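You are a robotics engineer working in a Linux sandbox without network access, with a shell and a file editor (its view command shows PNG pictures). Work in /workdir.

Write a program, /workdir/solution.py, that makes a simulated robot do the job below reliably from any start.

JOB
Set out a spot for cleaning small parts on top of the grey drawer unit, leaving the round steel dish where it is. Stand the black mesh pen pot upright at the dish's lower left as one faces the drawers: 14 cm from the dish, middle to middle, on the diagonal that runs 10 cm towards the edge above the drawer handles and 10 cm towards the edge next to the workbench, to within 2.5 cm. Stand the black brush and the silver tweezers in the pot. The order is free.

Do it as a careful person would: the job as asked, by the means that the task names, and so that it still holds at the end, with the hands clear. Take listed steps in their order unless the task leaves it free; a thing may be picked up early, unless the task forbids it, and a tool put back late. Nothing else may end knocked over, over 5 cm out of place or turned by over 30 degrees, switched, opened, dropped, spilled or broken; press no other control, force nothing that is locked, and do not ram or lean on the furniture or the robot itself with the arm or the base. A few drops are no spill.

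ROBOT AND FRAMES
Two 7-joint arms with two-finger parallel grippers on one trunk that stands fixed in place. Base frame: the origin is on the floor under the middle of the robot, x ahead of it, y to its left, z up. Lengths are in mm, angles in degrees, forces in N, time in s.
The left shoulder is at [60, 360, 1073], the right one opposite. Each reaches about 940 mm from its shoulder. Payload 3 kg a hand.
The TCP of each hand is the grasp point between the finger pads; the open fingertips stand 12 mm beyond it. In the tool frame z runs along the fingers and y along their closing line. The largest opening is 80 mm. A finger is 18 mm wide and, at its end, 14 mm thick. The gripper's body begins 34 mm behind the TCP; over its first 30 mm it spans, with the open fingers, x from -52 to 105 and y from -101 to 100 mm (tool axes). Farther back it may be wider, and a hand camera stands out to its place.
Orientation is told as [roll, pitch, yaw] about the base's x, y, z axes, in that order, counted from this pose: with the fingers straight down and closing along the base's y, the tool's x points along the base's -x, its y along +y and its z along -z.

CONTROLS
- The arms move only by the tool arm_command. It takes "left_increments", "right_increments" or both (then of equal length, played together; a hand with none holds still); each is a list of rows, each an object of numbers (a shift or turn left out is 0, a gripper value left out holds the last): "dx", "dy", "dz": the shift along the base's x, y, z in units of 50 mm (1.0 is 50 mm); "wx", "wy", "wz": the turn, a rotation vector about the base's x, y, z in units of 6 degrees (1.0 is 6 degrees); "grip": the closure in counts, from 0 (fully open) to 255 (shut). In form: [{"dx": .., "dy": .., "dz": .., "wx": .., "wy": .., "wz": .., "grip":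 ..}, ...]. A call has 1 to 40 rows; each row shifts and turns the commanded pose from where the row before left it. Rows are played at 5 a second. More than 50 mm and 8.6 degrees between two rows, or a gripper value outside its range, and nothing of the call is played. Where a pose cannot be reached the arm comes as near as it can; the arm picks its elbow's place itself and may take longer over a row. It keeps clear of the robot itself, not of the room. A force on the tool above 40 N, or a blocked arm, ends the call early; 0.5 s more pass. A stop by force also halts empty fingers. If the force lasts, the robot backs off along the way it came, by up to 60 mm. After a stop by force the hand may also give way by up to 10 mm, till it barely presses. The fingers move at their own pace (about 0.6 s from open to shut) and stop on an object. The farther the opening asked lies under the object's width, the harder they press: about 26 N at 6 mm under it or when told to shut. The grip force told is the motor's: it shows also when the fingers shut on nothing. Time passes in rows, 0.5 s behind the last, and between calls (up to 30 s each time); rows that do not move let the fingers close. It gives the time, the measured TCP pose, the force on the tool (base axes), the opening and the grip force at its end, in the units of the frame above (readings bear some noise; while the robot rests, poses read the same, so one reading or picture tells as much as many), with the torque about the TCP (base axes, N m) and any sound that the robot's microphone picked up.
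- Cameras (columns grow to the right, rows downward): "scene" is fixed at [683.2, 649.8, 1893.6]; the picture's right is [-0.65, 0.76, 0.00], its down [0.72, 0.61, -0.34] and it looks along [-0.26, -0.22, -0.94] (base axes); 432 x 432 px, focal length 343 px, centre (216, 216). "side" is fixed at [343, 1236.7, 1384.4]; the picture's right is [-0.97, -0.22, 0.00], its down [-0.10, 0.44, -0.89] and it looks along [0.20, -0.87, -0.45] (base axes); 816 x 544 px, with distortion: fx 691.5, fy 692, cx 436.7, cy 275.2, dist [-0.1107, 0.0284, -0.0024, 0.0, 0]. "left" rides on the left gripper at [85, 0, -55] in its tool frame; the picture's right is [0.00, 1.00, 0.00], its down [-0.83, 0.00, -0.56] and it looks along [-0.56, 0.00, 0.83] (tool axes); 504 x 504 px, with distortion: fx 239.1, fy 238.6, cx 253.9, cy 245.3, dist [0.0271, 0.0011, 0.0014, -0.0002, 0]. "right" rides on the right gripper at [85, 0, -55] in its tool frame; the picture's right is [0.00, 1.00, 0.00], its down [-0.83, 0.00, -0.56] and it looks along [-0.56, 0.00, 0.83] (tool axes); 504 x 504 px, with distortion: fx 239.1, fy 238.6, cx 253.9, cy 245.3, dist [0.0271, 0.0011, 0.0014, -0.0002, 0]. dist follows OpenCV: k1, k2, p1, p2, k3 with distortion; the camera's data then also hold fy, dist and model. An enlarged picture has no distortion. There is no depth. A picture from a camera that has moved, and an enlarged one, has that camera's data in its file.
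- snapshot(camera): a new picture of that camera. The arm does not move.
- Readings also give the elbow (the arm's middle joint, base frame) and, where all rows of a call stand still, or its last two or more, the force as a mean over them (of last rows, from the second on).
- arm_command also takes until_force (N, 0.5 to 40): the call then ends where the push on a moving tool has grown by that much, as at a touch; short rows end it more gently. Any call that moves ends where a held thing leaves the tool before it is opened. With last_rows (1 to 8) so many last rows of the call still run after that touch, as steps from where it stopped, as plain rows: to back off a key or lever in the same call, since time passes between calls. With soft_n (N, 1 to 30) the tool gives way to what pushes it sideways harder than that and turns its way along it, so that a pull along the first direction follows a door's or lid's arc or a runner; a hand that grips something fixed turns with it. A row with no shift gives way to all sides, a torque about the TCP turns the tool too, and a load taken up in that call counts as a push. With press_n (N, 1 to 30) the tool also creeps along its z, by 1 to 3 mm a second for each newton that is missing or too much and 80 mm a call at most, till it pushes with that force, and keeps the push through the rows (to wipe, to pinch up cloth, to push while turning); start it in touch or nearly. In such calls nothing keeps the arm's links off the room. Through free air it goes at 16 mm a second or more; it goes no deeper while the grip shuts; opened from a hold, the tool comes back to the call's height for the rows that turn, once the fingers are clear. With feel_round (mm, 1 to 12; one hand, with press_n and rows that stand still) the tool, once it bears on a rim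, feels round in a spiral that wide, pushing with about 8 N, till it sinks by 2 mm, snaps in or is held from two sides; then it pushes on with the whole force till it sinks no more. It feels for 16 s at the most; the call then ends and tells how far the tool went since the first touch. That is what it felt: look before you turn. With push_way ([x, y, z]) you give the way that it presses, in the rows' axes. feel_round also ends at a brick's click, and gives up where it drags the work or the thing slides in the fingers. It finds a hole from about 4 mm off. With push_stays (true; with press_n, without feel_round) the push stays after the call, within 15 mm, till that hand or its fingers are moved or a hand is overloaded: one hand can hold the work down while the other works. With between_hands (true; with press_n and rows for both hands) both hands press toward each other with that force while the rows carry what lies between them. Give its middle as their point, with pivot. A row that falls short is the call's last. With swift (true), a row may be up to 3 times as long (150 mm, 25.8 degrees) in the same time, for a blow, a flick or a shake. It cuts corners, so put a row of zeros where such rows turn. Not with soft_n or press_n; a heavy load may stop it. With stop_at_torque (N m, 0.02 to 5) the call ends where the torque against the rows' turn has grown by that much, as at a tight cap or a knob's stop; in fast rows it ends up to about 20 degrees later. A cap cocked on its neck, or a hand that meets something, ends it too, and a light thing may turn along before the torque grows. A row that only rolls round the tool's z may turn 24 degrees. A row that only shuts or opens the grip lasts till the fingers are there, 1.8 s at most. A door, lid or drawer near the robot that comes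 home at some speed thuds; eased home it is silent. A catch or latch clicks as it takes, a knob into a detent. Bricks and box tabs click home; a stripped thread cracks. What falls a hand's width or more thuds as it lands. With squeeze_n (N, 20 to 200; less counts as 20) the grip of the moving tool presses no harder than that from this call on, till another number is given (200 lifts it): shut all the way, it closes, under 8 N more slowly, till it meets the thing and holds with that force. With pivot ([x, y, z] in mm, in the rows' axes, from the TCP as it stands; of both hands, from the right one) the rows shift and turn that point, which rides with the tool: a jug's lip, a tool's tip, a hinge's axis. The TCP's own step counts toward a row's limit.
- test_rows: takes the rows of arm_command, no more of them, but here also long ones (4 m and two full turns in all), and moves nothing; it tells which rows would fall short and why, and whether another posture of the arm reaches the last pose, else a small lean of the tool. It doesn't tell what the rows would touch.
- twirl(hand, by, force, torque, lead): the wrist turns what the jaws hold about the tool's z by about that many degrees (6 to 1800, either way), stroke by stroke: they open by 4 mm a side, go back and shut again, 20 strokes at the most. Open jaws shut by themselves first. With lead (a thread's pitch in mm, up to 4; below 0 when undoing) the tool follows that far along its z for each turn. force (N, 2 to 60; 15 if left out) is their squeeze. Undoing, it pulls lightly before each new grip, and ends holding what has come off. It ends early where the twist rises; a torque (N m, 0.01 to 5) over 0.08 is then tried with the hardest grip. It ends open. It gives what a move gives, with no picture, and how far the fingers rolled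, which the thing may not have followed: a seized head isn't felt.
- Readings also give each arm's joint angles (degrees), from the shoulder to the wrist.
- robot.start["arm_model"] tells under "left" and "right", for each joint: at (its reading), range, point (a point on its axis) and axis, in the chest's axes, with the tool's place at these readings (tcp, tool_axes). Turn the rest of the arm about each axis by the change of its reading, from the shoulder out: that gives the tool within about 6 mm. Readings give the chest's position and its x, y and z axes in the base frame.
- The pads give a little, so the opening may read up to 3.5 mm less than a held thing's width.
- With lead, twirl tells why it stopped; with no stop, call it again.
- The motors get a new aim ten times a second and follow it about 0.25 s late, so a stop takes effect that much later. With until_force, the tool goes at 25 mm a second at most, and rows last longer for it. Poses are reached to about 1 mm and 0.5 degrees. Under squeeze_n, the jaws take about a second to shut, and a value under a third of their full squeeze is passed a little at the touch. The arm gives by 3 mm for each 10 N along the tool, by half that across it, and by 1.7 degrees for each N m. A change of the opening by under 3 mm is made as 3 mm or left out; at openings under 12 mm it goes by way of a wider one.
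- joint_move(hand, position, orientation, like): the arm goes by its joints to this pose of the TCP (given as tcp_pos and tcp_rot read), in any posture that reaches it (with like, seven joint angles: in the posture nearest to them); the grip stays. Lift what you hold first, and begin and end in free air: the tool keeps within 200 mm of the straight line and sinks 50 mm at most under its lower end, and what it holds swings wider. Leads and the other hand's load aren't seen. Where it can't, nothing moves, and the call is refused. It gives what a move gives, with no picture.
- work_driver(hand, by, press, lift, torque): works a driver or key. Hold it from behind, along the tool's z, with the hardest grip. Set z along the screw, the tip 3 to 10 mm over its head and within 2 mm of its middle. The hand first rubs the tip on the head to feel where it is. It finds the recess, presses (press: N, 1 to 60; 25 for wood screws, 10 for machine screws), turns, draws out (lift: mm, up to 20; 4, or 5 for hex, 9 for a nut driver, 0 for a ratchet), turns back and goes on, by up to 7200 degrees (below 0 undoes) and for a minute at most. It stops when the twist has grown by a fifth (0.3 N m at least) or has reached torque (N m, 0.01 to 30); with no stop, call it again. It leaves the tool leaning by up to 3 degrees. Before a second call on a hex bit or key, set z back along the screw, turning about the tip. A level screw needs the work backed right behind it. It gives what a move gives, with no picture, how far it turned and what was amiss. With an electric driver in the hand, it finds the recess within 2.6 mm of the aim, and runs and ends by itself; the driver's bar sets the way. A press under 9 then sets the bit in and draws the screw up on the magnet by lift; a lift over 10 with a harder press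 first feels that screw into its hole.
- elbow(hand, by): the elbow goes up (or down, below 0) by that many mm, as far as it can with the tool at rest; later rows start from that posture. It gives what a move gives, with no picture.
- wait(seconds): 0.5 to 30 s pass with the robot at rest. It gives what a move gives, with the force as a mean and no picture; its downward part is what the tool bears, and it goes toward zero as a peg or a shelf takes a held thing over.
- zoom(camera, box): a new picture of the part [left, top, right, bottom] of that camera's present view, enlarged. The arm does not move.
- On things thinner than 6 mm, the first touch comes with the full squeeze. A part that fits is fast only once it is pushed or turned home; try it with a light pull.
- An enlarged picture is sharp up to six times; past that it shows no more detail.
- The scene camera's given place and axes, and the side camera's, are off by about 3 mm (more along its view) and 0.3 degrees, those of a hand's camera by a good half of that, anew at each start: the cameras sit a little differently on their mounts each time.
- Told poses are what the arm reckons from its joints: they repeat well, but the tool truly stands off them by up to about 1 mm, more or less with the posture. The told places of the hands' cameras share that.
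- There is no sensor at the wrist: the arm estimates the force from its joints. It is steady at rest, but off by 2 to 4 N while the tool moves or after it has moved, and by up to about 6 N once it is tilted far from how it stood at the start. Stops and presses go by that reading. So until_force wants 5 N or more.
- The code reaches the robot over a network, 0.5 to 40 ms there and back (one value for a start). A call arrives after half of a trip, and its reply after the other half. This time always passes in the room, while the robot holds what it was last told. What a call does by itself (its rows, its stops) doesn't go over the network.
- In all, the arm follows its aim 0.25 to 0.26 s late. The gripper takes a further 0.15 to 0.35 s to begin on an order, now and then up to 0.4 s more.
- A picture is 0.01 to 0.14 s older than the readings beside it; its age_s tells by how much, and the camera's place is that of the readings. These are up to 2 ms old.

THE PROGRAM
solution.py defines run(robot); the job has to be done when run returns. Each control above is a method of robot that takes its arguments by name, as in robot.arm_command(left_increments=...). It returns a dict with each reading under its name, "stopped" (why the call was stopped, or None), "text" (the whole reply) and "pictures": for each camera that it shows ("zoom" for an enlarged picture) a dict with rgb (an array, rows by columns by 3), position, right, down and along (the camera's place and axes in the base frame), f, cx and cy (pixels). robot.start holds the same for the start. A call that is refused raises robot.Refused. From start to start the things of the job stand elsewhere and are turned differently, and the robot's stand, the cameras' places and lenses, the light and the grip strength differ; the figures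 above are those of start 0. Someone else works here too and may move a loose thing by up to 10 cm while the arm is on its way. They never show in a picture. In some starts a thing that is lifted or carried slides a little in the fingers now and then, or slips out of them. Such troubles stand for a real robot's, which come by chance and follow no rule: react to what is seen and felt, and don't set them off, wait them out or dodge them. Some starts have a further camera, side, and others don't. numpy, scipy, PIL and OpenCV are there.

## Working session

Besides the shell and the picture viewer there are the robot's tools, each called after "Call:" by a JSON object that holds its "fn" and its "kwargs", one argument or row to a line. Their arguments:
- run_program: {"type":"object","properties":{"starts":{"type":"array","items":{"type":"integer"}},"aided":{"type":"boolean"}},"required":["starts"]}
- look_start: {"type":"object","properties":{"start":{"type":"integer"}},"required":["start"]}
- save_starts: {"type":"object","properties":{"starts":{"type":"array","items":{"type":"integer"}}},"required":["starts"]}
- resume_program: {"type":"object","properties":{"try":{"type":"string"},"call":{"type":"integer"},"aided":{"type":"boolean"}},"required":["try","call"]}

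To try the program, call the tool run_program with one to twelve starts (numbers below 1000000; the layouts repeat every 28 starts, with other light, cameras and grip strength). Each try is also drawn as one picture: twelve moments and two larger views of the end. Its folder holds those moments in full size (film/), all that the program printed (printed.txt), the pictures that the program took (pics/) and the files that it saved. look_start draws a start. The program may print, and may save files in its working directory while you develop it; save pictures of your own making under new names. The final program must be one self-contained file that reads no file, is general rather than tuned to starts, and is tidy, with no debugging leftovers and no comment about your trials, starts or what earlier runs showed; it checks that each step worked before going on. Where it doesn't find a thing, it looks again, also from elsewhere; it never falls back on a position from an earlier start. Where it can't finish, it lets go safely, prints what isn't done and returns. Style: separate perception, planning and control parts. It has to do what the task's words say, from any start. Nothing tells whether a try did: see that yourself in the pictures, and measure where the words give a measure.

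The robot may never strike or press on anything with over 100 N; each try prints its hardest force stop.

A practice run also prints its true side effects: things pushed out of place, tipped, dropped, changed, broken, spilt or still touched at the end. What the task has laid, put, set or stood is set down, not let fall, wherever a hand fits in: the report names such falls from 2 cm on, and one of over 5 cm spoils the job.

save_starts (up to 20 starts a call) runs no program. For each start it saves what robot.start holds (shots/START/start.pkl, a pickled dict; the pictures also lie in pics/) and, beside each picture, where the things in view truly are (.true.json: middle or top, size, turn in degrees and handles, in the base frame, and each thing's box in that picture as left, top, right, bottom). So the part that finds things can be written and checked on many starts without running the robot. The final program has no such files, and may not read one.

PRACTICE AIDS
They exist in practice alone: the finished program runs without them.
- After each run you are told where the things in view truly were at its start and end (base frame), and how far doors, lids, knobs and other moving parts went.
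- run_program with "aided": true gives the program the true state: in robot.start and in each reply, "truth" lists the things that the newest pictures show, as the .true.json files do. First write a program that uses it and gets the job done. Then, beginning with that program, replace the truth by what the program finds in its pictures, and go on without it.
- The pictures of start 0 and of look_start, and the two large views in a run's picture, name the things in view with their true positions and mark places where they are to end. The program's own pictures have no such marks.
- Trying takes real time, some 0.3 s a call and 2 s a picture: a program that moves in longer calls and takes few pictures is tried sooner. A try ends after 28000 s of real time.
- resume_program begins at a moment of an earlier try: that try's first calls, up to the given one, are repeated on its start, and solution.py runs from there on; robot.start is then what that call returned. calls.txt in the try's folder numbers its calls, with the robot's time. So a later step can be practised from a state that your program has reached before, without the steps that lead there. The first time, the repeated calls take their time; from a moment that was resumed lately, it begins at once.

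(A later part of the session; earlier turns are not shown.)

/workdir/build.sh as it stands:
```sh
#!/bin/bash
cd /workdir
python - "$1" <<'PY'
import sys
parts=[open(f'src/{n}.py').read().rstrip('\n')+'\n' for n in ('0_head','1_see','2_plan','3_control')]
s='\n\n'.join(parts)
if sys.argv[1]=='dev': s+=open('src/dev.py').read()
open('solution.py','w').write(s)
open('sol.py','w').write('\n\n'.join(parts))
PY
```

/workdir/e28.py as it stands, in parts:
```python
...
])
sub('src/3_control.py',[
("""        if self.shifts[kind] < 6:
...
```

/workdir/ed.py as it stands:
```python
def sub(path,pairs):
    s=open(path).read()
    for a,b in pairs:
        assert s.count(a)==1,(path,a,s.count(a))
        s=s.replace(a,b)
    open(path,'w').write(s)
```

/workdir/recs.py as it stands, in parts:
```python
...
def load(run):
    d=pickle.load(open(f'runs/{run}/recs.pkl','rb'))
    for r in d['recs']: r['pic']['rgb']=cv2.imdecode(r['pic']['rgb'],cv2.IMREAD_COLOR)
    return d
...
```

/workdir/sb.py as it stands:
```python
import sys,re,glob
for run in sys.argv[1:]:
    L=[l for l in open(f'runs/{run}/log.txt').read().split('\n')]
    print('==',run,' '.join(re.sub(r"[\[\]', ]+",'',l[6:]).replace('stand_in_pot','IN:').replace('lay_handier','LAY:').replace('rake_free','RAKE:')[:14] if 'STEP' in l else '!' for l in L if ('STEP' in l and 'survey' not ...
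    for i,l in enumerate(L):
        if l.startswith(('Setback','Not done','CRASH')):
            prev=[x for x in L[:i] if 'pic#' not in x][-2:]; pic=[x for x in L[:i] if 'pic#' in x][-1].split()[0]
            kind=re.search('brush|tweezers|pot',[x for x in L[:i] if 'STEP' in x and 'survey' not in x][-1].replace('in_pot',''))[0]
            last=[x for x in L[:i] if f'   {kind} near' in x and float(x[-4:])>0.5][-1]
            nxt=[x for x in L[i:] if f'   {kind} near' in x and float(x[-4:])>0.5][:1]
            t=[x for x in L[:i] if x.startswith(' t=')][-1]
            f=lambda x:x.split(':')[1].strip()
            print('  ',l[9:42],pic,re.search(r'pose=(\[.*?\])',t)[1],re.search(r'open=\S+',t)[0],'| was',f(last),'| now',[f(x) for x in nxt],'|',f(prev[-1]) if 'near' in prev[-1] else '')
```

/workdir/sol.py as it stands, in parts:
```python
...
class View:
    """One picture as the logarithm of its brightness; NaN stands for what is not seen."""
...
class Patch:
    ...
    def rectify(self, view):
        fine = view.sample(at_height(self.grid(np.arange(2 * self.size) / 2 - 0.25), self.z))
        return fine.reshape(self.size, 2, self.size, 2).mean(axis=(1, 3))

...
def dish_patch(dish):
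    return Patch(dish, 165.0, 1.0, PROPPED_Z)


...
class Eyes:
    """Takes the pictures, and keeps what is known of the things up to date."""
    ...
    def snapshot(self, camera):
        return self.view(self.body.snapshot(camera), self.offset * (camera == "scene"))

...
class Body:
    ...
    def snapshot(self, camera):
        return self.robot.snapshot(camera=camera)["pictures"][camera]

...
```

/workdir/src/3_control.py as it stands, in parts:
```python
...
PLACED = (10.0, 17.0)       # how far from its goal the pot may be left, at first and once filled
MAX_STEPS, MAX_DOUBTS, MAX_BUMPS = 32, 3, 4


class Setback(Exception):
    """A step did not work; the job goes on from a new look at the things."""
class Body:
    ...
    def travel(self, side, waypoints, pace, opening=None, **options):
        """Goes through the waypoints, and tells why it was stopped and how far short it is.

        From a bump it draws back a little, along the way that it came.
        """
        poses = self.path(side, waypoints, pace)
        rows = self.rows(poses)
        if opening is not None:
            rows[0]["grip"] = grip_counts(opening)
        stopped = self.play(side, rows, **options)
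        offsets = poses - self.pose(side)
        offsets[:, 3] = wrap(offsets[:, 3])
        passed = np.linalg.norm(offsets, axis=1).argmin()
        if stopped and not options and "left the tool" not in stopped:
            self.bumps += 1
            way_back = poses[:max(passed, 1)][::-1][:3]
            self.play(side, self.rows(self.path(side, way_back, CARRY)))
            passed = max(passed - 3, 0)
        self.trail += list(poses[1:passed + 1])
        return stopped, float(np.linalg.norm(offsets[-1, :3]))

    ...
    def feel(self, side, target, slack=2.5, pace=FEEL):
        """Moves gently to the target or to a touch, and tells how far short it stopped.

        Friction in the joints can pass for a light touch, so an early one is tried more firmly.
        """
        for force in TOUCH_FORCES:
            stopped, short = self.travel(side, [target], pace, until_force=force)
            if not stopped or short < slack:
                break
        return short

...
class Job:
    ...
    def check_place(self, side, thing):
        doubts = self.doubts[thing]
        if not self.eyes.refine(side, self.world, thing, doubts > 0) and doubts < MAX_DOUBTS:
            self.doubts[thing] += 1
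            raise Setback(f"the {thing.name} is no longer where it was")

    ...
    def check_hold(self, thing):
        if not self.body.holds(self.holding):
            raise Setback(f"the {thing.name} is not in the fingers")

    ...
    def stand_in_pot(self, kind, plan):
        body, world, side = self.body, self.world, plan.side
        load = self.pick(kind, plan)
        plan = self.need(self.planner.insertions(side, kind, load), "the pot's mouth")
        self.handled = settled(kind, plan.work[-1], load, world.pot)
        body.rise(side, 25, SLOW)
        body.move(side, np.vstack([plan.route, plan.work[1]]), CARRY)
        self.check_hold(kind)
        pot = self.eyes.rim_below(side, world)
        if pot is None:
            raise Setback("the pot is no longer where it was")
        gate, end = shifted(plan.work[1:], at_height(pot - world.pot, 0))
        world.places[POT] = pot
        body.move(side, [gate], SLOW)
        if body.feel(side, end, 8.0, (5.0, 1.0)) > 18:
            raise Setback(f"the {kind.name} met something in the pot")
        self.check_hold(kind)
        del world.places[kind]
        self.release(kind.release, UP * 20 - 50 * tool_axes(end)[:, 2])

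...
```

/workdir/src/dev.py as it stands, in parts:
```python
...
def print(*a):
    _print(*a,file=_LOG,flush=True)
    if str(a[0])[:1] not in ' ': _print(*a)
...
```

```bash
cd /workdir && python sb.py 024_start62; grep -n "STEP\|Setback\|on dish\|STOP" runs/024_start62/log.txt | cut -c1-200; sed -n 88,125p runs/023_start62/calls.txt
```

```text
== 024_start62 align_cameras LAY:brush move_pot696.0- IN:tweezers IN:brush
11: STEP survey []
33: STEP align_cameras []
38: STEP survey []
51: STEP lay_handier ['brush', '', '']
68: STEP survey []
80: STEP move_pot [[696.0, -50.0]]
100: STEP survey []
113: STEP stand_in_pot ['tweezers', '']
133: STEP survey []
162: STEP stand_in_pot ['brush', '']
182: STEP survey []
88 101.5 s test_rows
89 102.6 s arm_command
90 107.5 s arm_command
91 108.8 s arm_command
92 109.9 s arm_command
93 110.0 s test_rows
94 113.7 s arm_command
95 113.7 s zoom
96 113.7 s zoom
97 113.8 s zoom
98 113.9 s zoom
99 114.6 s zoom
100 116.2 s zoom
101 117.8 s zoom
102 119.4 s zoom
103 121.1 s zoom
104 122.7 s zoom
105 124.6 s zoom
106 126.3 s zoom
107 128.0 s zoom
108 129.6 s zoom
109 132.9 s test_rows
110 136.5 s arm_command
111 136.5 s snapshot
112 137.4 s arm_command
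113 137.4 s snapshot
114 141.6 s arm_command
115 141.6 s snapshot
116 142.8 s arm_command
117 143.5 s test_rows
118 144.6 s arm_command
119 147.8 s arm_command
120 148.9 s arm_command
121 150.5 s arm_command
122 152.3 s arm_command
123 154.3 s arm_command
124 155.4 s arm_command
125 155.5 s test_rows
```

```bash
cd /workdir && sed -n 1,40p runs/024_start62/log.txt | cut -c1-170; cat recs.py | head -40; ls runs/024_start62
```

```text
extra error [-5. 21.  0.]
   top: c=[693.2, -138.7] h=135.0 s=0.73
 plans S0 4 [('l', 0.19), ('l', 0.25), ('l', 0.67), ('l', 0.73)] -> ([0], None) cpu 1.6
 t=4.4 l n=13  pose=[329.9, 380.0, 1179.8, -0.0, 0.0, 0.0] q=[8, -54, -8, 147, -6, 87, 4] F=[1.3, 0.6, 0.2] open=80.0  
 plans S1 5 [('r', 0.07), ('r', 0.18), ('r', 0.54), ('r', 0.55)] -> ([0], None) cpu 1.7
 t=6.4 r n=7  pose=[330.0, -379.6, 1179.7, -0.0, 0.0, 0.0] q=[0, -54, -3, 147, -2, 87, -2] F=[-0.3, 2.3, 2.1] open=80.0  
  pic#0 scene
  pic#1 left
  pic#2 right
   top: c=[688.9, -126.9] h=134.6 s=0.68
 STEP survey []
  pic#3 scene zoom
   dish near [689.0, -127.0] r400: [691.4, -175.9] s=0.52
  pic#4 scene zoom
   dish near [691.0, -176.0] r30: [690.4, -175.9] s=0.63
  pic#5 scene zoom
   pot near [689.0, -127.0] r400: [487.7, -97.6] s=0.78
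  pic#6 scene zoom
   pot near [488.0, -98.0] r30: [487.2, -97.6] s=0.77
  pic#7 scene zoom
   brush near [549.0, 16.0] r135: c=[587.5, 156.7] h=-8.8 s=0.31
  pic#8 scene zoom
   brush near [673.0, 138.0] r135: c=[588.1, 156.6] h=-8.7 s=0.32
  pic#9 scene zoom
   brush near [424.0, -107.0] r135: c=[508.9, -50.5] h=16.4 s=0.14
  pic#10 scene zoom
   brush near [689.0, -127.0] r135: c=[830.6, -304.7] h=81.1 s=0.48
  pic#11 scene zoom
   brush near [831.0, -305.0] r30: c=[830.7, -304.9] h=82.0 s=0.77
   tweezers near [549.0, 16.0] r135: c=[591.0, 158.3] h=170.9 s=0.51
  pic#12 scene zoom
   tweezers near [591.0, 158.0] r30: c=[589.8, 159.0] h=-9.7 s=0.72
 STEP align_cameras []
 plans S2 48 [('r', 0.19), ('r', 0.2), ('r', 0.2), ('r', 0.21)] -> ([0], None) cpu 8.2
 t=15.8 r n=10  pose=[540.6, -98.2, 1014.6, 0.2, 0.0, 25.0] q=[11, 17, 16, 103, 6, 83, 24] F=[-0.7, -0.2, 2.5] open=80.0  
  pic#13 right
   pot near [487.0, -98.0] r30: [491.7, -112.6] s=1.00
 STEP survey []
 plans S3 4 [('r', 0.19), ('r', 0.25), ('r', 0.67), ('r', 0.73)] -> ([0], None) cpu 8.2
 t=18.4 r n=10  pose=[329.7, -379.8, 1180.4, -0.3, 0.3, -0.1] q=[-1, -54, -2, 147, -2, 87, -2] F=[-0.6, 2.2, -0.1] open=80.0  
import pickle,cv2,numpy as np,sys
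def load(run):
    d=pickle.load(open(f'runs/{run}/recs.pkl','rb'))
    for r in d['recs']: r['pic']['rgb']=cv2.imdecode(r['pic']['rgb'],cv2.IMREAD_COLOR)
    return d
if __name__=='__main__':
    from mont import mont,lab
    d=load(sys.argv[1]); idx=[i for i,r in enumerate(d['recs']) if r['cam']!='scene' or (r['zoom'] and i>6)]
    mont([lab(cv2.resize(d['recs'][i]['pic']['rgb'],(320,320),interpolation=cv2.INTER_AREA),i) for i in idx][:24],6,'view/a.png')
calls.txt
film
film.png
log.txt
pics
printed.txt
recs.pkl
solution.py
```

```bash
cd /workdir && ./build.sh dev && cat > t50.py <<'E'
import sys,base64,zlib,numpy as np
import sol as S
from recs import load
d=load('024_start62')
# the wide picture of the first survey, enlarged round the dish, is not kept as such; list the zooms
for i,r in enumerate(d['recs'][:14]): print(i,r['cam'],r['zoom'],r['pic']['rgb'].shape,round(float(r['pic']['f'])))
E
python t50.py; grep -n "zoom" runs/024_start62/calls.txt | head -14
```

```text
0 scene False (432, 432, 3) 487
1 left False (504, 504, 3) 239
2 right False (504, 504, 3) 239
3 scene True (432, 432, 3) 523
4 scene True (432, 432, 3) 2417
5 scene True (432, 432, 3) 1752
6 scene True (432, 432, 3) 2311
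7 scene True (432, 432, 3) 1182
8 scene True (432, 432, 3) 1230
9 scene True (432, 432, 3) 1125
10 scene True (432, 432, 3) 1216
11 scene True (432, 432, 3) 2445
12 scene True (432, 432, 3) 2417
13 right False (504, 504, 3) 239
8:8 8.0 s zoom
9:9 8.5 s zoom
10:10 8.5 s zoom
11:11 8.9 s zoom
12:12 9.0 s zoom
13:13 9.4 s zoom
14:14 9.8 s zoom
15:15 10.2 s zoom
16:16 10.6 s zoom
17:17 12.3 s zoom
23:23 18.4 s zoom
24:24 18.4 s zoom
25:25 18.5 s zoom
26:26 18.7 s zoom
```

```bash
cd /workdir && cat > t50.py <<'E'
import sys,base64,zlib,numpy as np
import sol as S
from recs import load
d=load('024_start62')
p=dict(d['recs'][5]['pic']); p['position']=np.array(p['position'])+[-5,21,0]
e=S.dish_patch(np.array([690.4,-175.9])).rectify(S.View(p)).astype(np.float16)
b=base64.b64encode(zlib.compress(e.tobytes())).decode()
open('src/res62.py','w').write(f'''
import base64,zlib
_E=np.frombuffer(zlib.decompress(base64.b64decode("{b}")),np.float16).reshape({e.shape}).astype(float)
_ei=Eyes.__init__
def _e(self,body):
    _ei(self,body); self.empty_dish=_E
Eyes.__init__=_e
_R=run
def run(robot):
    robot.start=dict(robot.start); robot.start['pictures']=dict(robot.start.get('pictures') or {{}})
    for c in ('scene','left','right'): robot.start['pictures'][c]=robot.snapshot(camera=c)['pictures'][c]
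    _R(robot)
''')
E
python t50.py && ./build.sh dev && cat src/res62.py >> solution.py && wc -c solution.py
```

```text
179347 solution.py
```

Call:
{"fn": "resume_program", "kwargs": {
  "try": "023_start62",
  "call": 94
}}

```text
start 62: the program ran to its end; ended at 289 s after 139 calls; force stops 0; side effects: none; picture: runs/025_start62/film.png
truly, at the start (base frame, mm): pen pot middle [492.0, -112.0, 849.0], turned 75.0 degrees; top of the drawer unit top [693.0, -141.0, 800.0], turned 135.0 degrees; antistatic brush middle [836.0, -316.0, 809.0], turned -98.0 degrees; tweezers middle [592.0, 143.0, 803.0], turned -10.0 degrees; fume extractor middle [792.0, 339.0, 890.0], turned -135.0 degrees; extractor key middle [728.0, 321.0, 828.0], slid to -0.0 (shut 0.0, open 2.0); steel parts dish middle [692.0, -187.0, 815.0], turned 135.0 degrees
truly, at the end (base frame, mm): pen pot middle [697.0, -50.0, 849.0], turned 77.0 degrees; top of the drawer unit top [693.0, -141.0, 800.0], turned 135.0 degrees; antistatic brush middle [690.0, -37.0, 867.0], turned 48.0 degrees; tweezers middle [701.0, -29.0, 862.0], turned -122.0 degrees; sponge middle [530.0, 530.0, 816.0]
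truly, parts that move: extractor key slides from 0 (shut) to 2 (open) mm: -0 at the start, -0 to -0 on the way, -0 at the end; top drawer slides from 0 (shut) to 475 (open) mm: 0 at the start, 0 to 0 on the way, 0 at the end; second drawer slides from 0 (shut) to 475 (open) mm: 0 at the start, 0 to 0 on the way, 0 at the end; third drawer slides from 0 (shut) to 475 (open) mm: 0 at the start, 0 to 0 on the way, 0 at the end; extractor fan turns from 0 (shut) to 360 (open) degrees: -0 at the start, -0 to -0 on the way, -0 at the end
Setback: the tweezers is not in the fingers
Setback: the right hand did not arrive (stopped in row 1 (right hand): the held thing left the tool; the commanded pose is now the measured one)
```

```bash
cd /workdir && python sb.py 025_start62; grep -v "pic#" runs/025_start62/log.txt | cut -c1-210 | sed 's/q=\[[^]]*\]//' | head -150
```

```text
== 025_start62 align_cameras LAY:tweezers IN:tweezers ! IN:brush ! IN:brush
   the tweezers is not in the finger pic#42 [697.3, -51.1, 914.9, 45.1, -0.2, -37.3] open=0.0 | was c=[550.7, -206.6] h=-59.6 s=0.88 | now [] | 
   the right hand did not arrive (st pic#58 [656.3, -373.6, 842.4, -150.2, -0.1, 35.0] open=0.0 | was c=[697.1, -351.0] h=30.4 s=0.84 | now ['c=[694.7, -353.4] h=30.0 s=0.82'] | 
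   top: c=[694.1, -148.4] h=134.6 s=0.81
   top: c=[694.1, -148.5] h=134.7 s=0.81
 STEP survey []
   dish near [694.0, -149.0] r400: [696.6, -197.0] s=0.51
   dish near [697.0, -197.0] r30: [695.6, -196.5] s=0.65
   pot near [694.0, -149.0] r400: [698.3, -58.1] s=0.82
   pot near [698.0, -58.0] r30: [696.3, -59.1] s=0.79
   brush near [554.0, -6.0] r135: c=[693.8, -19.1] h=17.4 s=0.18
   brush near [678.0, 117.0] r135: c=[715.4, -12.3] h=17.5 s=0.18
   brush near [429.0, -129.0] r135: c=[339.2, -68.0] h=-135.0 s=0.21
   brush near [694.0, -149.0] r135: c=[631.9, -197.7] h=80.3 s=0.20
   brush near [819.0, -26.0] r135: c=[715.6, -12.7] h=17.3 s=0.18
   brush near [570.0, -272.0] r135: c=[695.6, -361.9] h=30.2 s=0.87
   brush near [696.0, -362.0] r30: c=[696.2, -361.3] h=30.0 s=0.82
   tweezers near [554.0, -6.0] r135: c=[513.2, 95.2] h=45.4 s=0.19
   tweezers near [678.0, 117.0] r135: c=[547.2, 127.5] h=44.8 s=0.19
   tweezers near [429.0, -129.0] r135: c=[353.7, -174.4] h=135.2 s=0.20
   tweezers near [694.0, -149.0] r135: c=[633.9, -203.9] h=-98.3 s=0.33
   tweezers near [819.0, -26.0] r135: c=[810.9, 103.5] h=135.3 s=0.19
   tweezers near [570.0, -272.0] r135: c=[634.0, -202.0] h=-98.2 s=0.31
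   tweezers near [835.0, -291.0] r135: c=[719.3, -365.0] h=30.0 s=0.21
   tweezers near [959.0, -168.0] r135: c=[1001.1, -89.0] h=134.9 s=0.19
   tweezers near [710.0, -414.0] r135: c=[626.3, -256.2] h=82.2 s=0.25
   tweezers on dish: c=[633.9, -204.5] h=-98.6 s=0.59
 STEP align_cameras []
 plans S0 48 [('r', 0.29), ('r', 0.3), ('r', 0.3), ('r', 0.32)] -> ([0], None) cpu 21.3
 t=138.2 r n=13  pose=[722.5, -106.0, 1014.6, -60.0, -0.3, 25.0]  F=[-1.4, -1.4, 0.3] open=36.2  
   pot near [696.0, -59.0] r30: [695.8, -50.6] s=0.96
 STEP survey []
 plans S1 8 [('r', 0.29), ('r', 0.34), ('r', 0.77), ('r', 0.82)] -> ([0], None) cpu 21.3
 t=141.4 r n=13  pose=[330.1, -379.8, 1180.3, -0.1, 0.4, 0.0]  F=[-0.9, 2.7, -1.2] open=36.2  
   dish near [695.0, -188.0] r30: [695.1, -188.0] s=0.69
   pot near [696.0, -51.0] r30: [695.8, -50.6] s=0.79
   mouth change 2
   brush near [696.0, -353.0] r30: c=[695.9, -352.6] h=30.2 s=0.82
   tweezers near [633.0, -196.0] r30: c=[633.3, -195.4] h=-98.4 s=0.34
   tweezers near [553.0, 2.0] r135: c=[419.8, 11.2] h=45.0 s=0.20
   tweezers near [678.0, 125.0] r135: c=[613.1, 202.5] h=43.4 s=0.19
   tweezers near [429.0, -121.0] r135: c=[356.1, -51.9] h=44.8 s=0.19
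   tweezers near [694.0, -140.0] r135: c=[633.4, -195.3] h=-98.4 s=0.33
   tweezers near [818.0, -17.0] r135: c=[810.2, 111.9] h=135.0 s=0.19
   tweezers near [569.0, -263.0] r135: c=[633.2, -195.0] h=-98.1 s=0.30
   tweezers near [834.0, -282.0] r135: c=[719.5, -356.1] h=30.9 s=0.21
   tweezers near [959.0, -159.0] r135: c=[944.0, -23.1] h=135.2 s=0.19
   tweezers near [710.0, -405.0] r135: c=[625.5, -250.0] h=82.3 s=0.26
   tweezers on dish: c=[634.5, -194.1] h=-100.0 s=0.59
 plans S2 0 [] -> None cpu 37.0
 plans S3 2 [('r', 2.87), ('r', 3.19)] -> ([0], Pinch(along=116.0, pitch=0.0, flipped=False, opening=24.0, tilt=0.0, aside=0)) cpu 38.9
 STEP lay_handier ['tweezers', '', '']
 t=162.7 r n=15  pose=[623.9, -248.6, 889.4, 80.2, -0.2, -0.1]  F=[-1.2, 0.9, 1.0] open=24.2  
 t=163.8 r n=3  pose=[624.7, -249.3, 835.4, 80.1, -0.1, -0.1]  F=[-1.4, 1.8, 1.5] open=24.2  
 t=166.6 r n=11 UF pose=[625.0, -249.3, 813.4, 79.8, 0.1, 0.1]  F=[-1.0, -0.1, 2.3] open=24.2  
 t=168.0 r n=1  pose=[624.9, -249.3, 813.5, 79.8, 0.1, 0.1]  F=[-1.0, -0.2, 2.2] open=7.5  
 t=170.1 r n=8  pose=[609.9, -247.5, 814.4, 79.8, 0.1, 0.1]  F=[0.1, 1.2, 1.2] open=7.5  
 plans S4 167 [('r', 0.68), ('r', 0.71), ('r', 0.84), ('r', 0.84)] -> ([0], None) cpu 39.5
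 t=171.8 r n=3  pose=[609.7, -246.9, 839.1, 79.8, 0.1, 0.1]  F=[0.0, -0.3, -0.5] open=7.5  
 t=174.8 r n=12  pose=[579.9, -258.2, 825.9, 119.5, 0.2, 0.2]  F=[-1.8, 1.0, 0.2] open=7.5  
 t=176.7 r n=7 UF pose=[579.7, -258.2, 813.5, 120.0, -0.3, 0.3]  F=[-1.9, 1.4, 2.6] open=7.5  
 t=177.8 r n=1  pose=[579.7, -258.2, 813.5, 120.0, -0.3, 0.3]  F=[-1.9, 1.3, 2.2] open=24.5  
 t=178.9 r n=3  pose=[579.7, -258.6, 873.9, 120.0, -0.2, 0.3]  F=[-2.4, 1.0, -0.7] open=24.5  
 STEP survey []
 plans S5 8 [('r', 0.29), ('r', 0.34), ('r', 0.76), ('r', 0.82)] -> ([0], None) cpu 39.5
 t=184.1 r n=23  pose=[330.1, -379.1, 1178.6, 0.2, 0.1, -0.3]  F=[-0.8, 3.5, 0.0] open=24.5  
   dish near [695.0, -188.0] r30: [695.1, -188.0] s=0.69
   pot near [696.0, -51.0] r30: [695.8, -50.1] s=0.79
   mouth change 0
   brush near [696.0, -353.0] r30: c=[695.6, -352.9] h=30.0 s=0.82
   tweezers near [552.0, -210.0] r30: c=[551.6, -209.0] h=-59.9 s=0.79
 plans S6 4 [('r', 0.32), ('r', 0.57), ('l', 0.6), ('l', 0.82)] -> ([0], Pinch(along=16.0, pitch=35.0, flipped=False, opening=36.0, tilt=0.0, aside=0.0)) cpu 42.6
 STEP stand_in_pot ['tweezers', '']
 t=192.0 r n=21  pose=[529.9, -169.8, 891.1, 119.9, 0.1, 35.3]  F=[-1.7, 2.1, 0.7] open=36.5  
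   tweezers near [552.0, -209.0] r30: c=[550.3, -206.0] h=-59.7 s=0.85
 t=193.6 r n=3  pose=[527.7, -168.3, 839.5, 120.5, -0.1, 34.8]  F=[-2.2, 4.0, 1.4] open=36.5  
   tweezers near [550.0, -206.0] r30: c=[551.0, -206.4] h=-59.6 s=0.78
 t=197.0 r n=12 UF pose=[528.7, -168.7, 816.3, 120.4, 0.0, 34.7]  F=[-0.4, 2.0, 1.7] open=36.5  
   tweezers near [551.0, -206.0] r30: c=[550.7, -206.6] h=-59.6 s=0.88
 t=198.6 r n=1  pose=[528.9, -168.8, 816.6, 120.4, 0.0, 35.0]  F=[-0.6, 1.8, 0.3] open=2.5  
 plans S7 48 [('r', 1.02), ('r', 1.03), ('r', 1.04), ('r', 1.04)] -> ([0], None) cpu 44.6
 t=200.3 r n=3  pose=[529.0, -168.9, 841.1, 120.3, 0.1, 35.0]  F=[0.4, 3.0, -1.0] open=2.5  
 t=205.1 r n=21  pose=[705.2, -41.3, 1013.3, 44.7, 0.1, -36.9]  F=[-1.5, 0.1, 3.1] open=2.5  
   pot near [696.0, -50.0] r10: [695.3, -53.6] s=1.00
 t=205.8 r n=1  pose=[705.8, -43.3, 1015.5, 45.2, 0.1, -36.9]  F=[-1.6, 0.5, 2.1] open=2.5  
 t=208.3 r n=21 UF pose=[701.5, -47.5, 964.1, 45.1, -0.2, -37.3]  F=[-1.1, 0.4, 2.7] open=0.0 STOP stopped in row 11 (right hand): the held thing left the tool 
 t=210.8 r n=10 UF pose=[697.3, -51.1, 914.9, 45.1, -0.2, -37.3]  F=[-1.7, -0.6, 1.7] open=0.0  
Setback: the tweezers is not in the fingers
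 t=212.0 r n=1  pose=[697.4, -51.2, 914.9, 45.1, 0.1, -36.9]  F=[-1.2, -0.2, 1.6] open=24.0  
 t=212.9 r n=2  pose=[697.1, -52.1, 964.1, 45.0, 0.1, -37.0]  F=[-2.9, 0.4, 0.2] open=24.0  
 STEP survey []
 plans S8 8 [('r', 0.28), ('r', 0.6), ('r', 0.76), ('r', 1.07)] -> ([0], None) cpu 44.7
 t=216.5 r n=15  pose=[329.9, -379.2, 1181.2, 0.2, 0.1, -0.2]  F=[-0.2, 2.4, -0.8] open=24.0  
   dish near [695.0, -188.0] r30: [695.1, -188.0] s=0.69
   pot near [695.0, -54.0] r30: [696.3, -50.6] s=0.78
   mouth change 130
   brush near [696.0, -353.0] r30: c=[695.8, -352.6] h=30.3 s=0.82
   tweezers near [551.0, -207.0] r30: c=[546.8, -208.3] h=39.6 s=0.02
   tweezers near [553.0, 2.0] r135: c=[519.6, 110.7] h=44.8 s=0.19
   tweezers near [678.0, 125.0] r135: c=[547.7, 137.9] h=45.3 s=0.19
   tweezers near [429.0, -121.0] r135: c=[350.9, -164.1] h=134.6 s=0.19
   tweezers near [694.0, -140.0] r135: c=[695.6, -10.0] h=16.4 s=0.16
   tweezers near [818.0, -17.0] r135: c=[933.6, -13.3] h=134.1 s=0.19
   tweezers near [569.0, -263.0] r135: c=[678.3, -350.0] h=30.6 s=0.21
   tweezers near [834.0, -282.0] r135: c=[719.5, -355.7] h=30.4 s=0.21
   tweezers near [959.0, -159.0] r135: c=[952.1, -31.7] h=135.7 s=0.19
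   tweezers near [710.0, -405.0] r135: c=[719.9, -356.2] h=30.9 s=0.21
 plans S9 2 [('r', 0.62), ('r', 0.74)] -> ([0], Pinch(along=16.0, pitch=35.0, flipped=False, opening=36.0, tilt=0.0, aside=0.0)) cpu 59.4
 STEP stand_in_pot ['brush', '']
 t=236.8 r n=24  pose=[655.7, -376.7, 890.6, -149.8, -0.1, 35.1]  F=[-1.8, 2.0, -0.1] open=36.0  
   brush near [696.0, -353.0] r30: c=[695.9, -352.4] h=30.0 s=0.86
 t=238.1 r n=3  pose=[655.7, -376.5, 839.0, -149.8, -0.1, 35.1]  F=[-0.3, 0.4, 2.5] open=36.0  
   brush near [696.0, -352.0] r30: c=[697.0, -350.9] h=30.0 s=0.84
 t=241.2 r n=12 UF pose=[656.6, -374.2, 816.1, -150.2, -0.1, 35.0]  F=[-0.5, 1.0, 3.1] open=36.0  
   brush near [697.0, -351.0] r30: c=[697.1, -351.0] h=30.4 s=0.84
 t=242.6 r n=1  pose=[656.6, -374.1, 816.1, -150.2, -0.1, 35.0]  F=[-0.6, 1.1, 2.9] open=12.0  
 plans S10 39 [('r', 4.23), ('r', 4.36), ('r', 4.39), ('r', 4.43)] -> ([0], None) cpu 60.5
 t=244.4 r n=3  pose=[656.4, -373.8, 841.2, -150.2, -0.1, 35.0]  F=[0.1, 0.4, 0.0] open=2.8  
 t=244.9 r n=39  pose=[656.3, -373.6, 842.4, -150.2, -0.1, 35.0]  F=[-0.1, 0.2, -0.6] open=0.0 STOP stopped in row 1 (right hand): the held thing left the tool 
Setback: the right hand did not arrive (stopped in row 1 (right hand): the held thing left the tool; the commanded pose is now the measured one)
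 t=245.8 r n=1  pose=[656.3, -373.7, 842.4, -150.2, -0.1, 35.0]  F=[-0.1, 0.1, -0.6] open=24.0  
 t=246.7 r n=2  pose=[655.6, -374.1, 892.2, -150.2, -0.2, 35.0]  F=[-1.9, 0.5, 0.3] open=24.0  
 STEP survey []
 plans S11 8 [('r', 0.91), ('r', 1.41), ('r', 20.97), ('r', 21.0)] -> ([0], None) cpu 60.5
 t=252.3 r n=25  pose=[330.7, -380.4, 1180.4, -0.1, 0.0, 0.0]  F=[-1.8, 3.5, 0.3] open=24.0  
   dish near [695.0, -188.0] r30: [695.1, -188.0] s=0.69
   pot near [696.0, -51.0] r30: [696.3, -50.6] s=0.78
   mouth change 0
   brush near [697.0, -351.0] r30: c=[694.7, -353.4] h=30.0 s=0.82
 plans S12 2 [('r', 0.74), ('r', 1.06)] -> ([0], Pinch(along=16.0, pitch=35.0, flipped=False, opening=36.0, tilt=0.0, aside=0.0)) cpu 61.9
 STEP stand_in_pot ['brush', '']
 t=259.1 r n=24  pose=[654.2, -375.8, 892.9, -150.2, 0.2, 35.3]  F=[-0.8, 0.3, 2.6] open=36.0  
   brush near [695.0, -353.0] r30: c=[695.2, -352.1] h=29.9 s=0.85
 t=260.4 r n=3  pose=[654.3, -375.3, 838.1, -150.1, -0.1, 34.7]  F=[-1.1, -1.1, 1.3] open=36.0  
   brush near [695.0, -352.0] r30: c=[696.1, -351.8] h=29.9 s=0.84
 t=263.2 r n=11 UF pose=[655.5, -375.7, 817.4, -150.1, 0.1, 35.2]  F=[-1.8, 0.9, 1.4] open=36.0  
   brush near [696.0, -352.0] r30: c=[696.2, -351.3] h=30.1 s=0.83
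 t=264.5 r n=1  pose=[655.5, -375.8, 817.3, -150.1, 0.1, 35.1]  F=[-1.8, 0.9, 1.5] open=11.8  
 plans S13 32 [('r', 4.25), ('r', 4.51), ('r', 4.58), ('r', 4.62)] -> ([0], None) cpu 62.9
 t=266.2 r n=3  pose=[655.2, -375.2, 842.6, -150.1, 0.0, 35.1]  F=[-1.6, 1.0, -0.3] open=11.8  
 t=274.6 r n=39  pose=[695.8, -27.4, 1021.1, 45.1, -0.2, -37.2]  F=[-2.3, -0.5, 1.4] open=11.5  
   pot near [696.0, -51.0] r10: [695.3, -52.1] s=0.93
 t=275.3 r n=1  pose=[693.6, -28.8, 1020.5, 45.1, 0.0, -36.7]  F=[-2.4, 0.6, 1.3] open=11.5  
 t=279.9 r n=20 UF pose=[688.2, -36.6, 920.7, 45.1, 0.0, -36.8]  F=[-2.1, -0.3, 0.9] open=11.5  
 t=281.0 r n=1  pose=[688.2, -36.7, 920.7, 45.1, 0.0, -36.7]  F=[-2.3, -0.2, 1.0] open=19.5  
 t=282.3 r n=3  pose=[666.7, -58.4, 980.7, 45.1, 0.0, -36.8]  F=[-1.0, 0.3, 0.0] open=19.5  
 STEP survey []
 plans S14 8 [('r', 0.91), ('r', 1.19), ('r', 1.42), ('r', 20.45)] -> ([0], None) cpu 63.0
 t=285.7 r n=14  pose=[379.8, -380.0, 1181.0, -0.4, 0.0, -0.4]  F=[-0.6, 2.0, -0.6] open=19.5  
   dish near [695.0, -188.0] r30: [695.1, -188.0] s=0.69
   pot near [695.0, -52.0] r30: [698.3, -48.9] s=0.73
   mouth change 933
   brush near [553.0, 2.0] r135: c=[696.7, -8.8] h=17.9 s=0.18
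```

View /workdir/runs/025_start62/film.png

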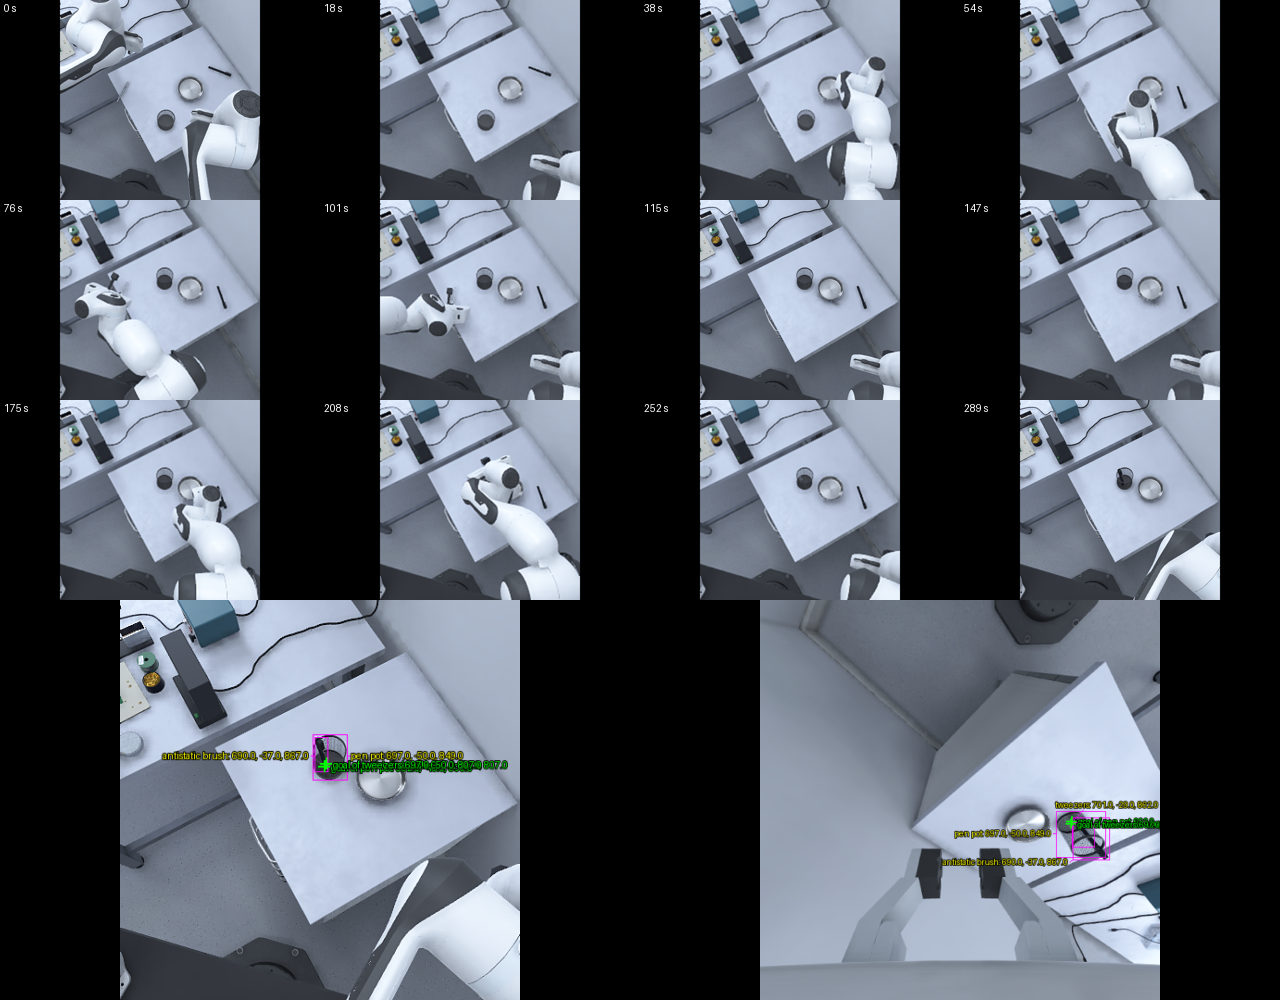

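```bash
cd /workdir && cp -r src src_v25 && python - <<'E'
from ed import sub
sub('src/3_control.py',[
('''MAX_STEPS, MAX_DOUBTS, MAX_BUMPS = 32, 3, 4
''','''MAX_STEPS, MAX_DOUBTS, MAX_BUMPS = 32, 3, 4
SLIPPED = "left the tool"   # in the reason for a stop
'''),
('''"left the tool" not in stopped:''','''SLIPPED not in stopped:'''),
('''            if not stopped or short < slack:''','''            if not stopped or SLIPPED in stopped or short < slack:'''),
('''        if body.feel(side, end, 8.0, (5.0, 1.0)) > 18:
            raise Setback(f"the {kind.name} met something in the pot")
        self.check_hold(kind)
''','''        short = body.feel(side, end, 8.0, (5.0, 1.0))
        self.check_hold(kind)
        if short > 18:
            raise Setback(f"the {kind.name} met something in the pot")
'''),
('''f"the {thing.name} is not in the fingers"''','''f"the fingers do not hold the {thing.name}"'''),
('''f"the {thing.name} is no longer where it was"''','''f"the place of the {thing.name} has changed"'''),
('''"the pot is no longer where it was"''','''"the place of the pot has changed"'''),
])
E
cat sb.py; ./build.sh dev
```

```text
import sys,re,glob
for run in sys.argv[1:]:
    L=[l for l in open(f'runs/{run}/log.txt').read().split('\n')]
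    print('==',run,' '.join(re.sub(r"[\[\]', ]+",'',l[6:]).replace('stand_in_pot','IN:').replace('lay_handier','LAY:').replace('rake_free','RAKE:')[:14] if 'STEP' in l else '!' for l in L if ('STEP' in l and 'survey' not in l) or l.startswith('Setback')))
    for i,l in enumerate(L):
        if l.startswith(('Setback','Not done','CRASH')):
            prev=[x for x in L[:i] if 'pic#' not in x][-2:]; pic=[x for x in L[:i] if 'pic#' in x][-1].split()[0]
            kind=re.search('brush|tweezers|pot',[x for x in L[:i] if 'STEP' in x and 'survey' not in x][-1].replace('in_pot',''))[0]
            last=[x for x in L[:i] if f'   {kind} near' in x and float(x[-4:])>0.5][-1]
            nxt=[x for x in L[i:] if f'   {kind} near' in x and float(x[-4:])>0.5][:1]
            t=[x for x in L[:i] if x.startswith(' t=')][-1]
            f=lambda x:x.split(':')[1].strip()
            print('  ',l[9:42],pic,re.search(r'pose=(\[.*?\])',t)[1],re.search(r'open=\S+',t)[0],'| was',f(last),'| now',[f(x) for x in nxt],'|',f(prev[-1]) if 'near' in prev[-1] else '')
```

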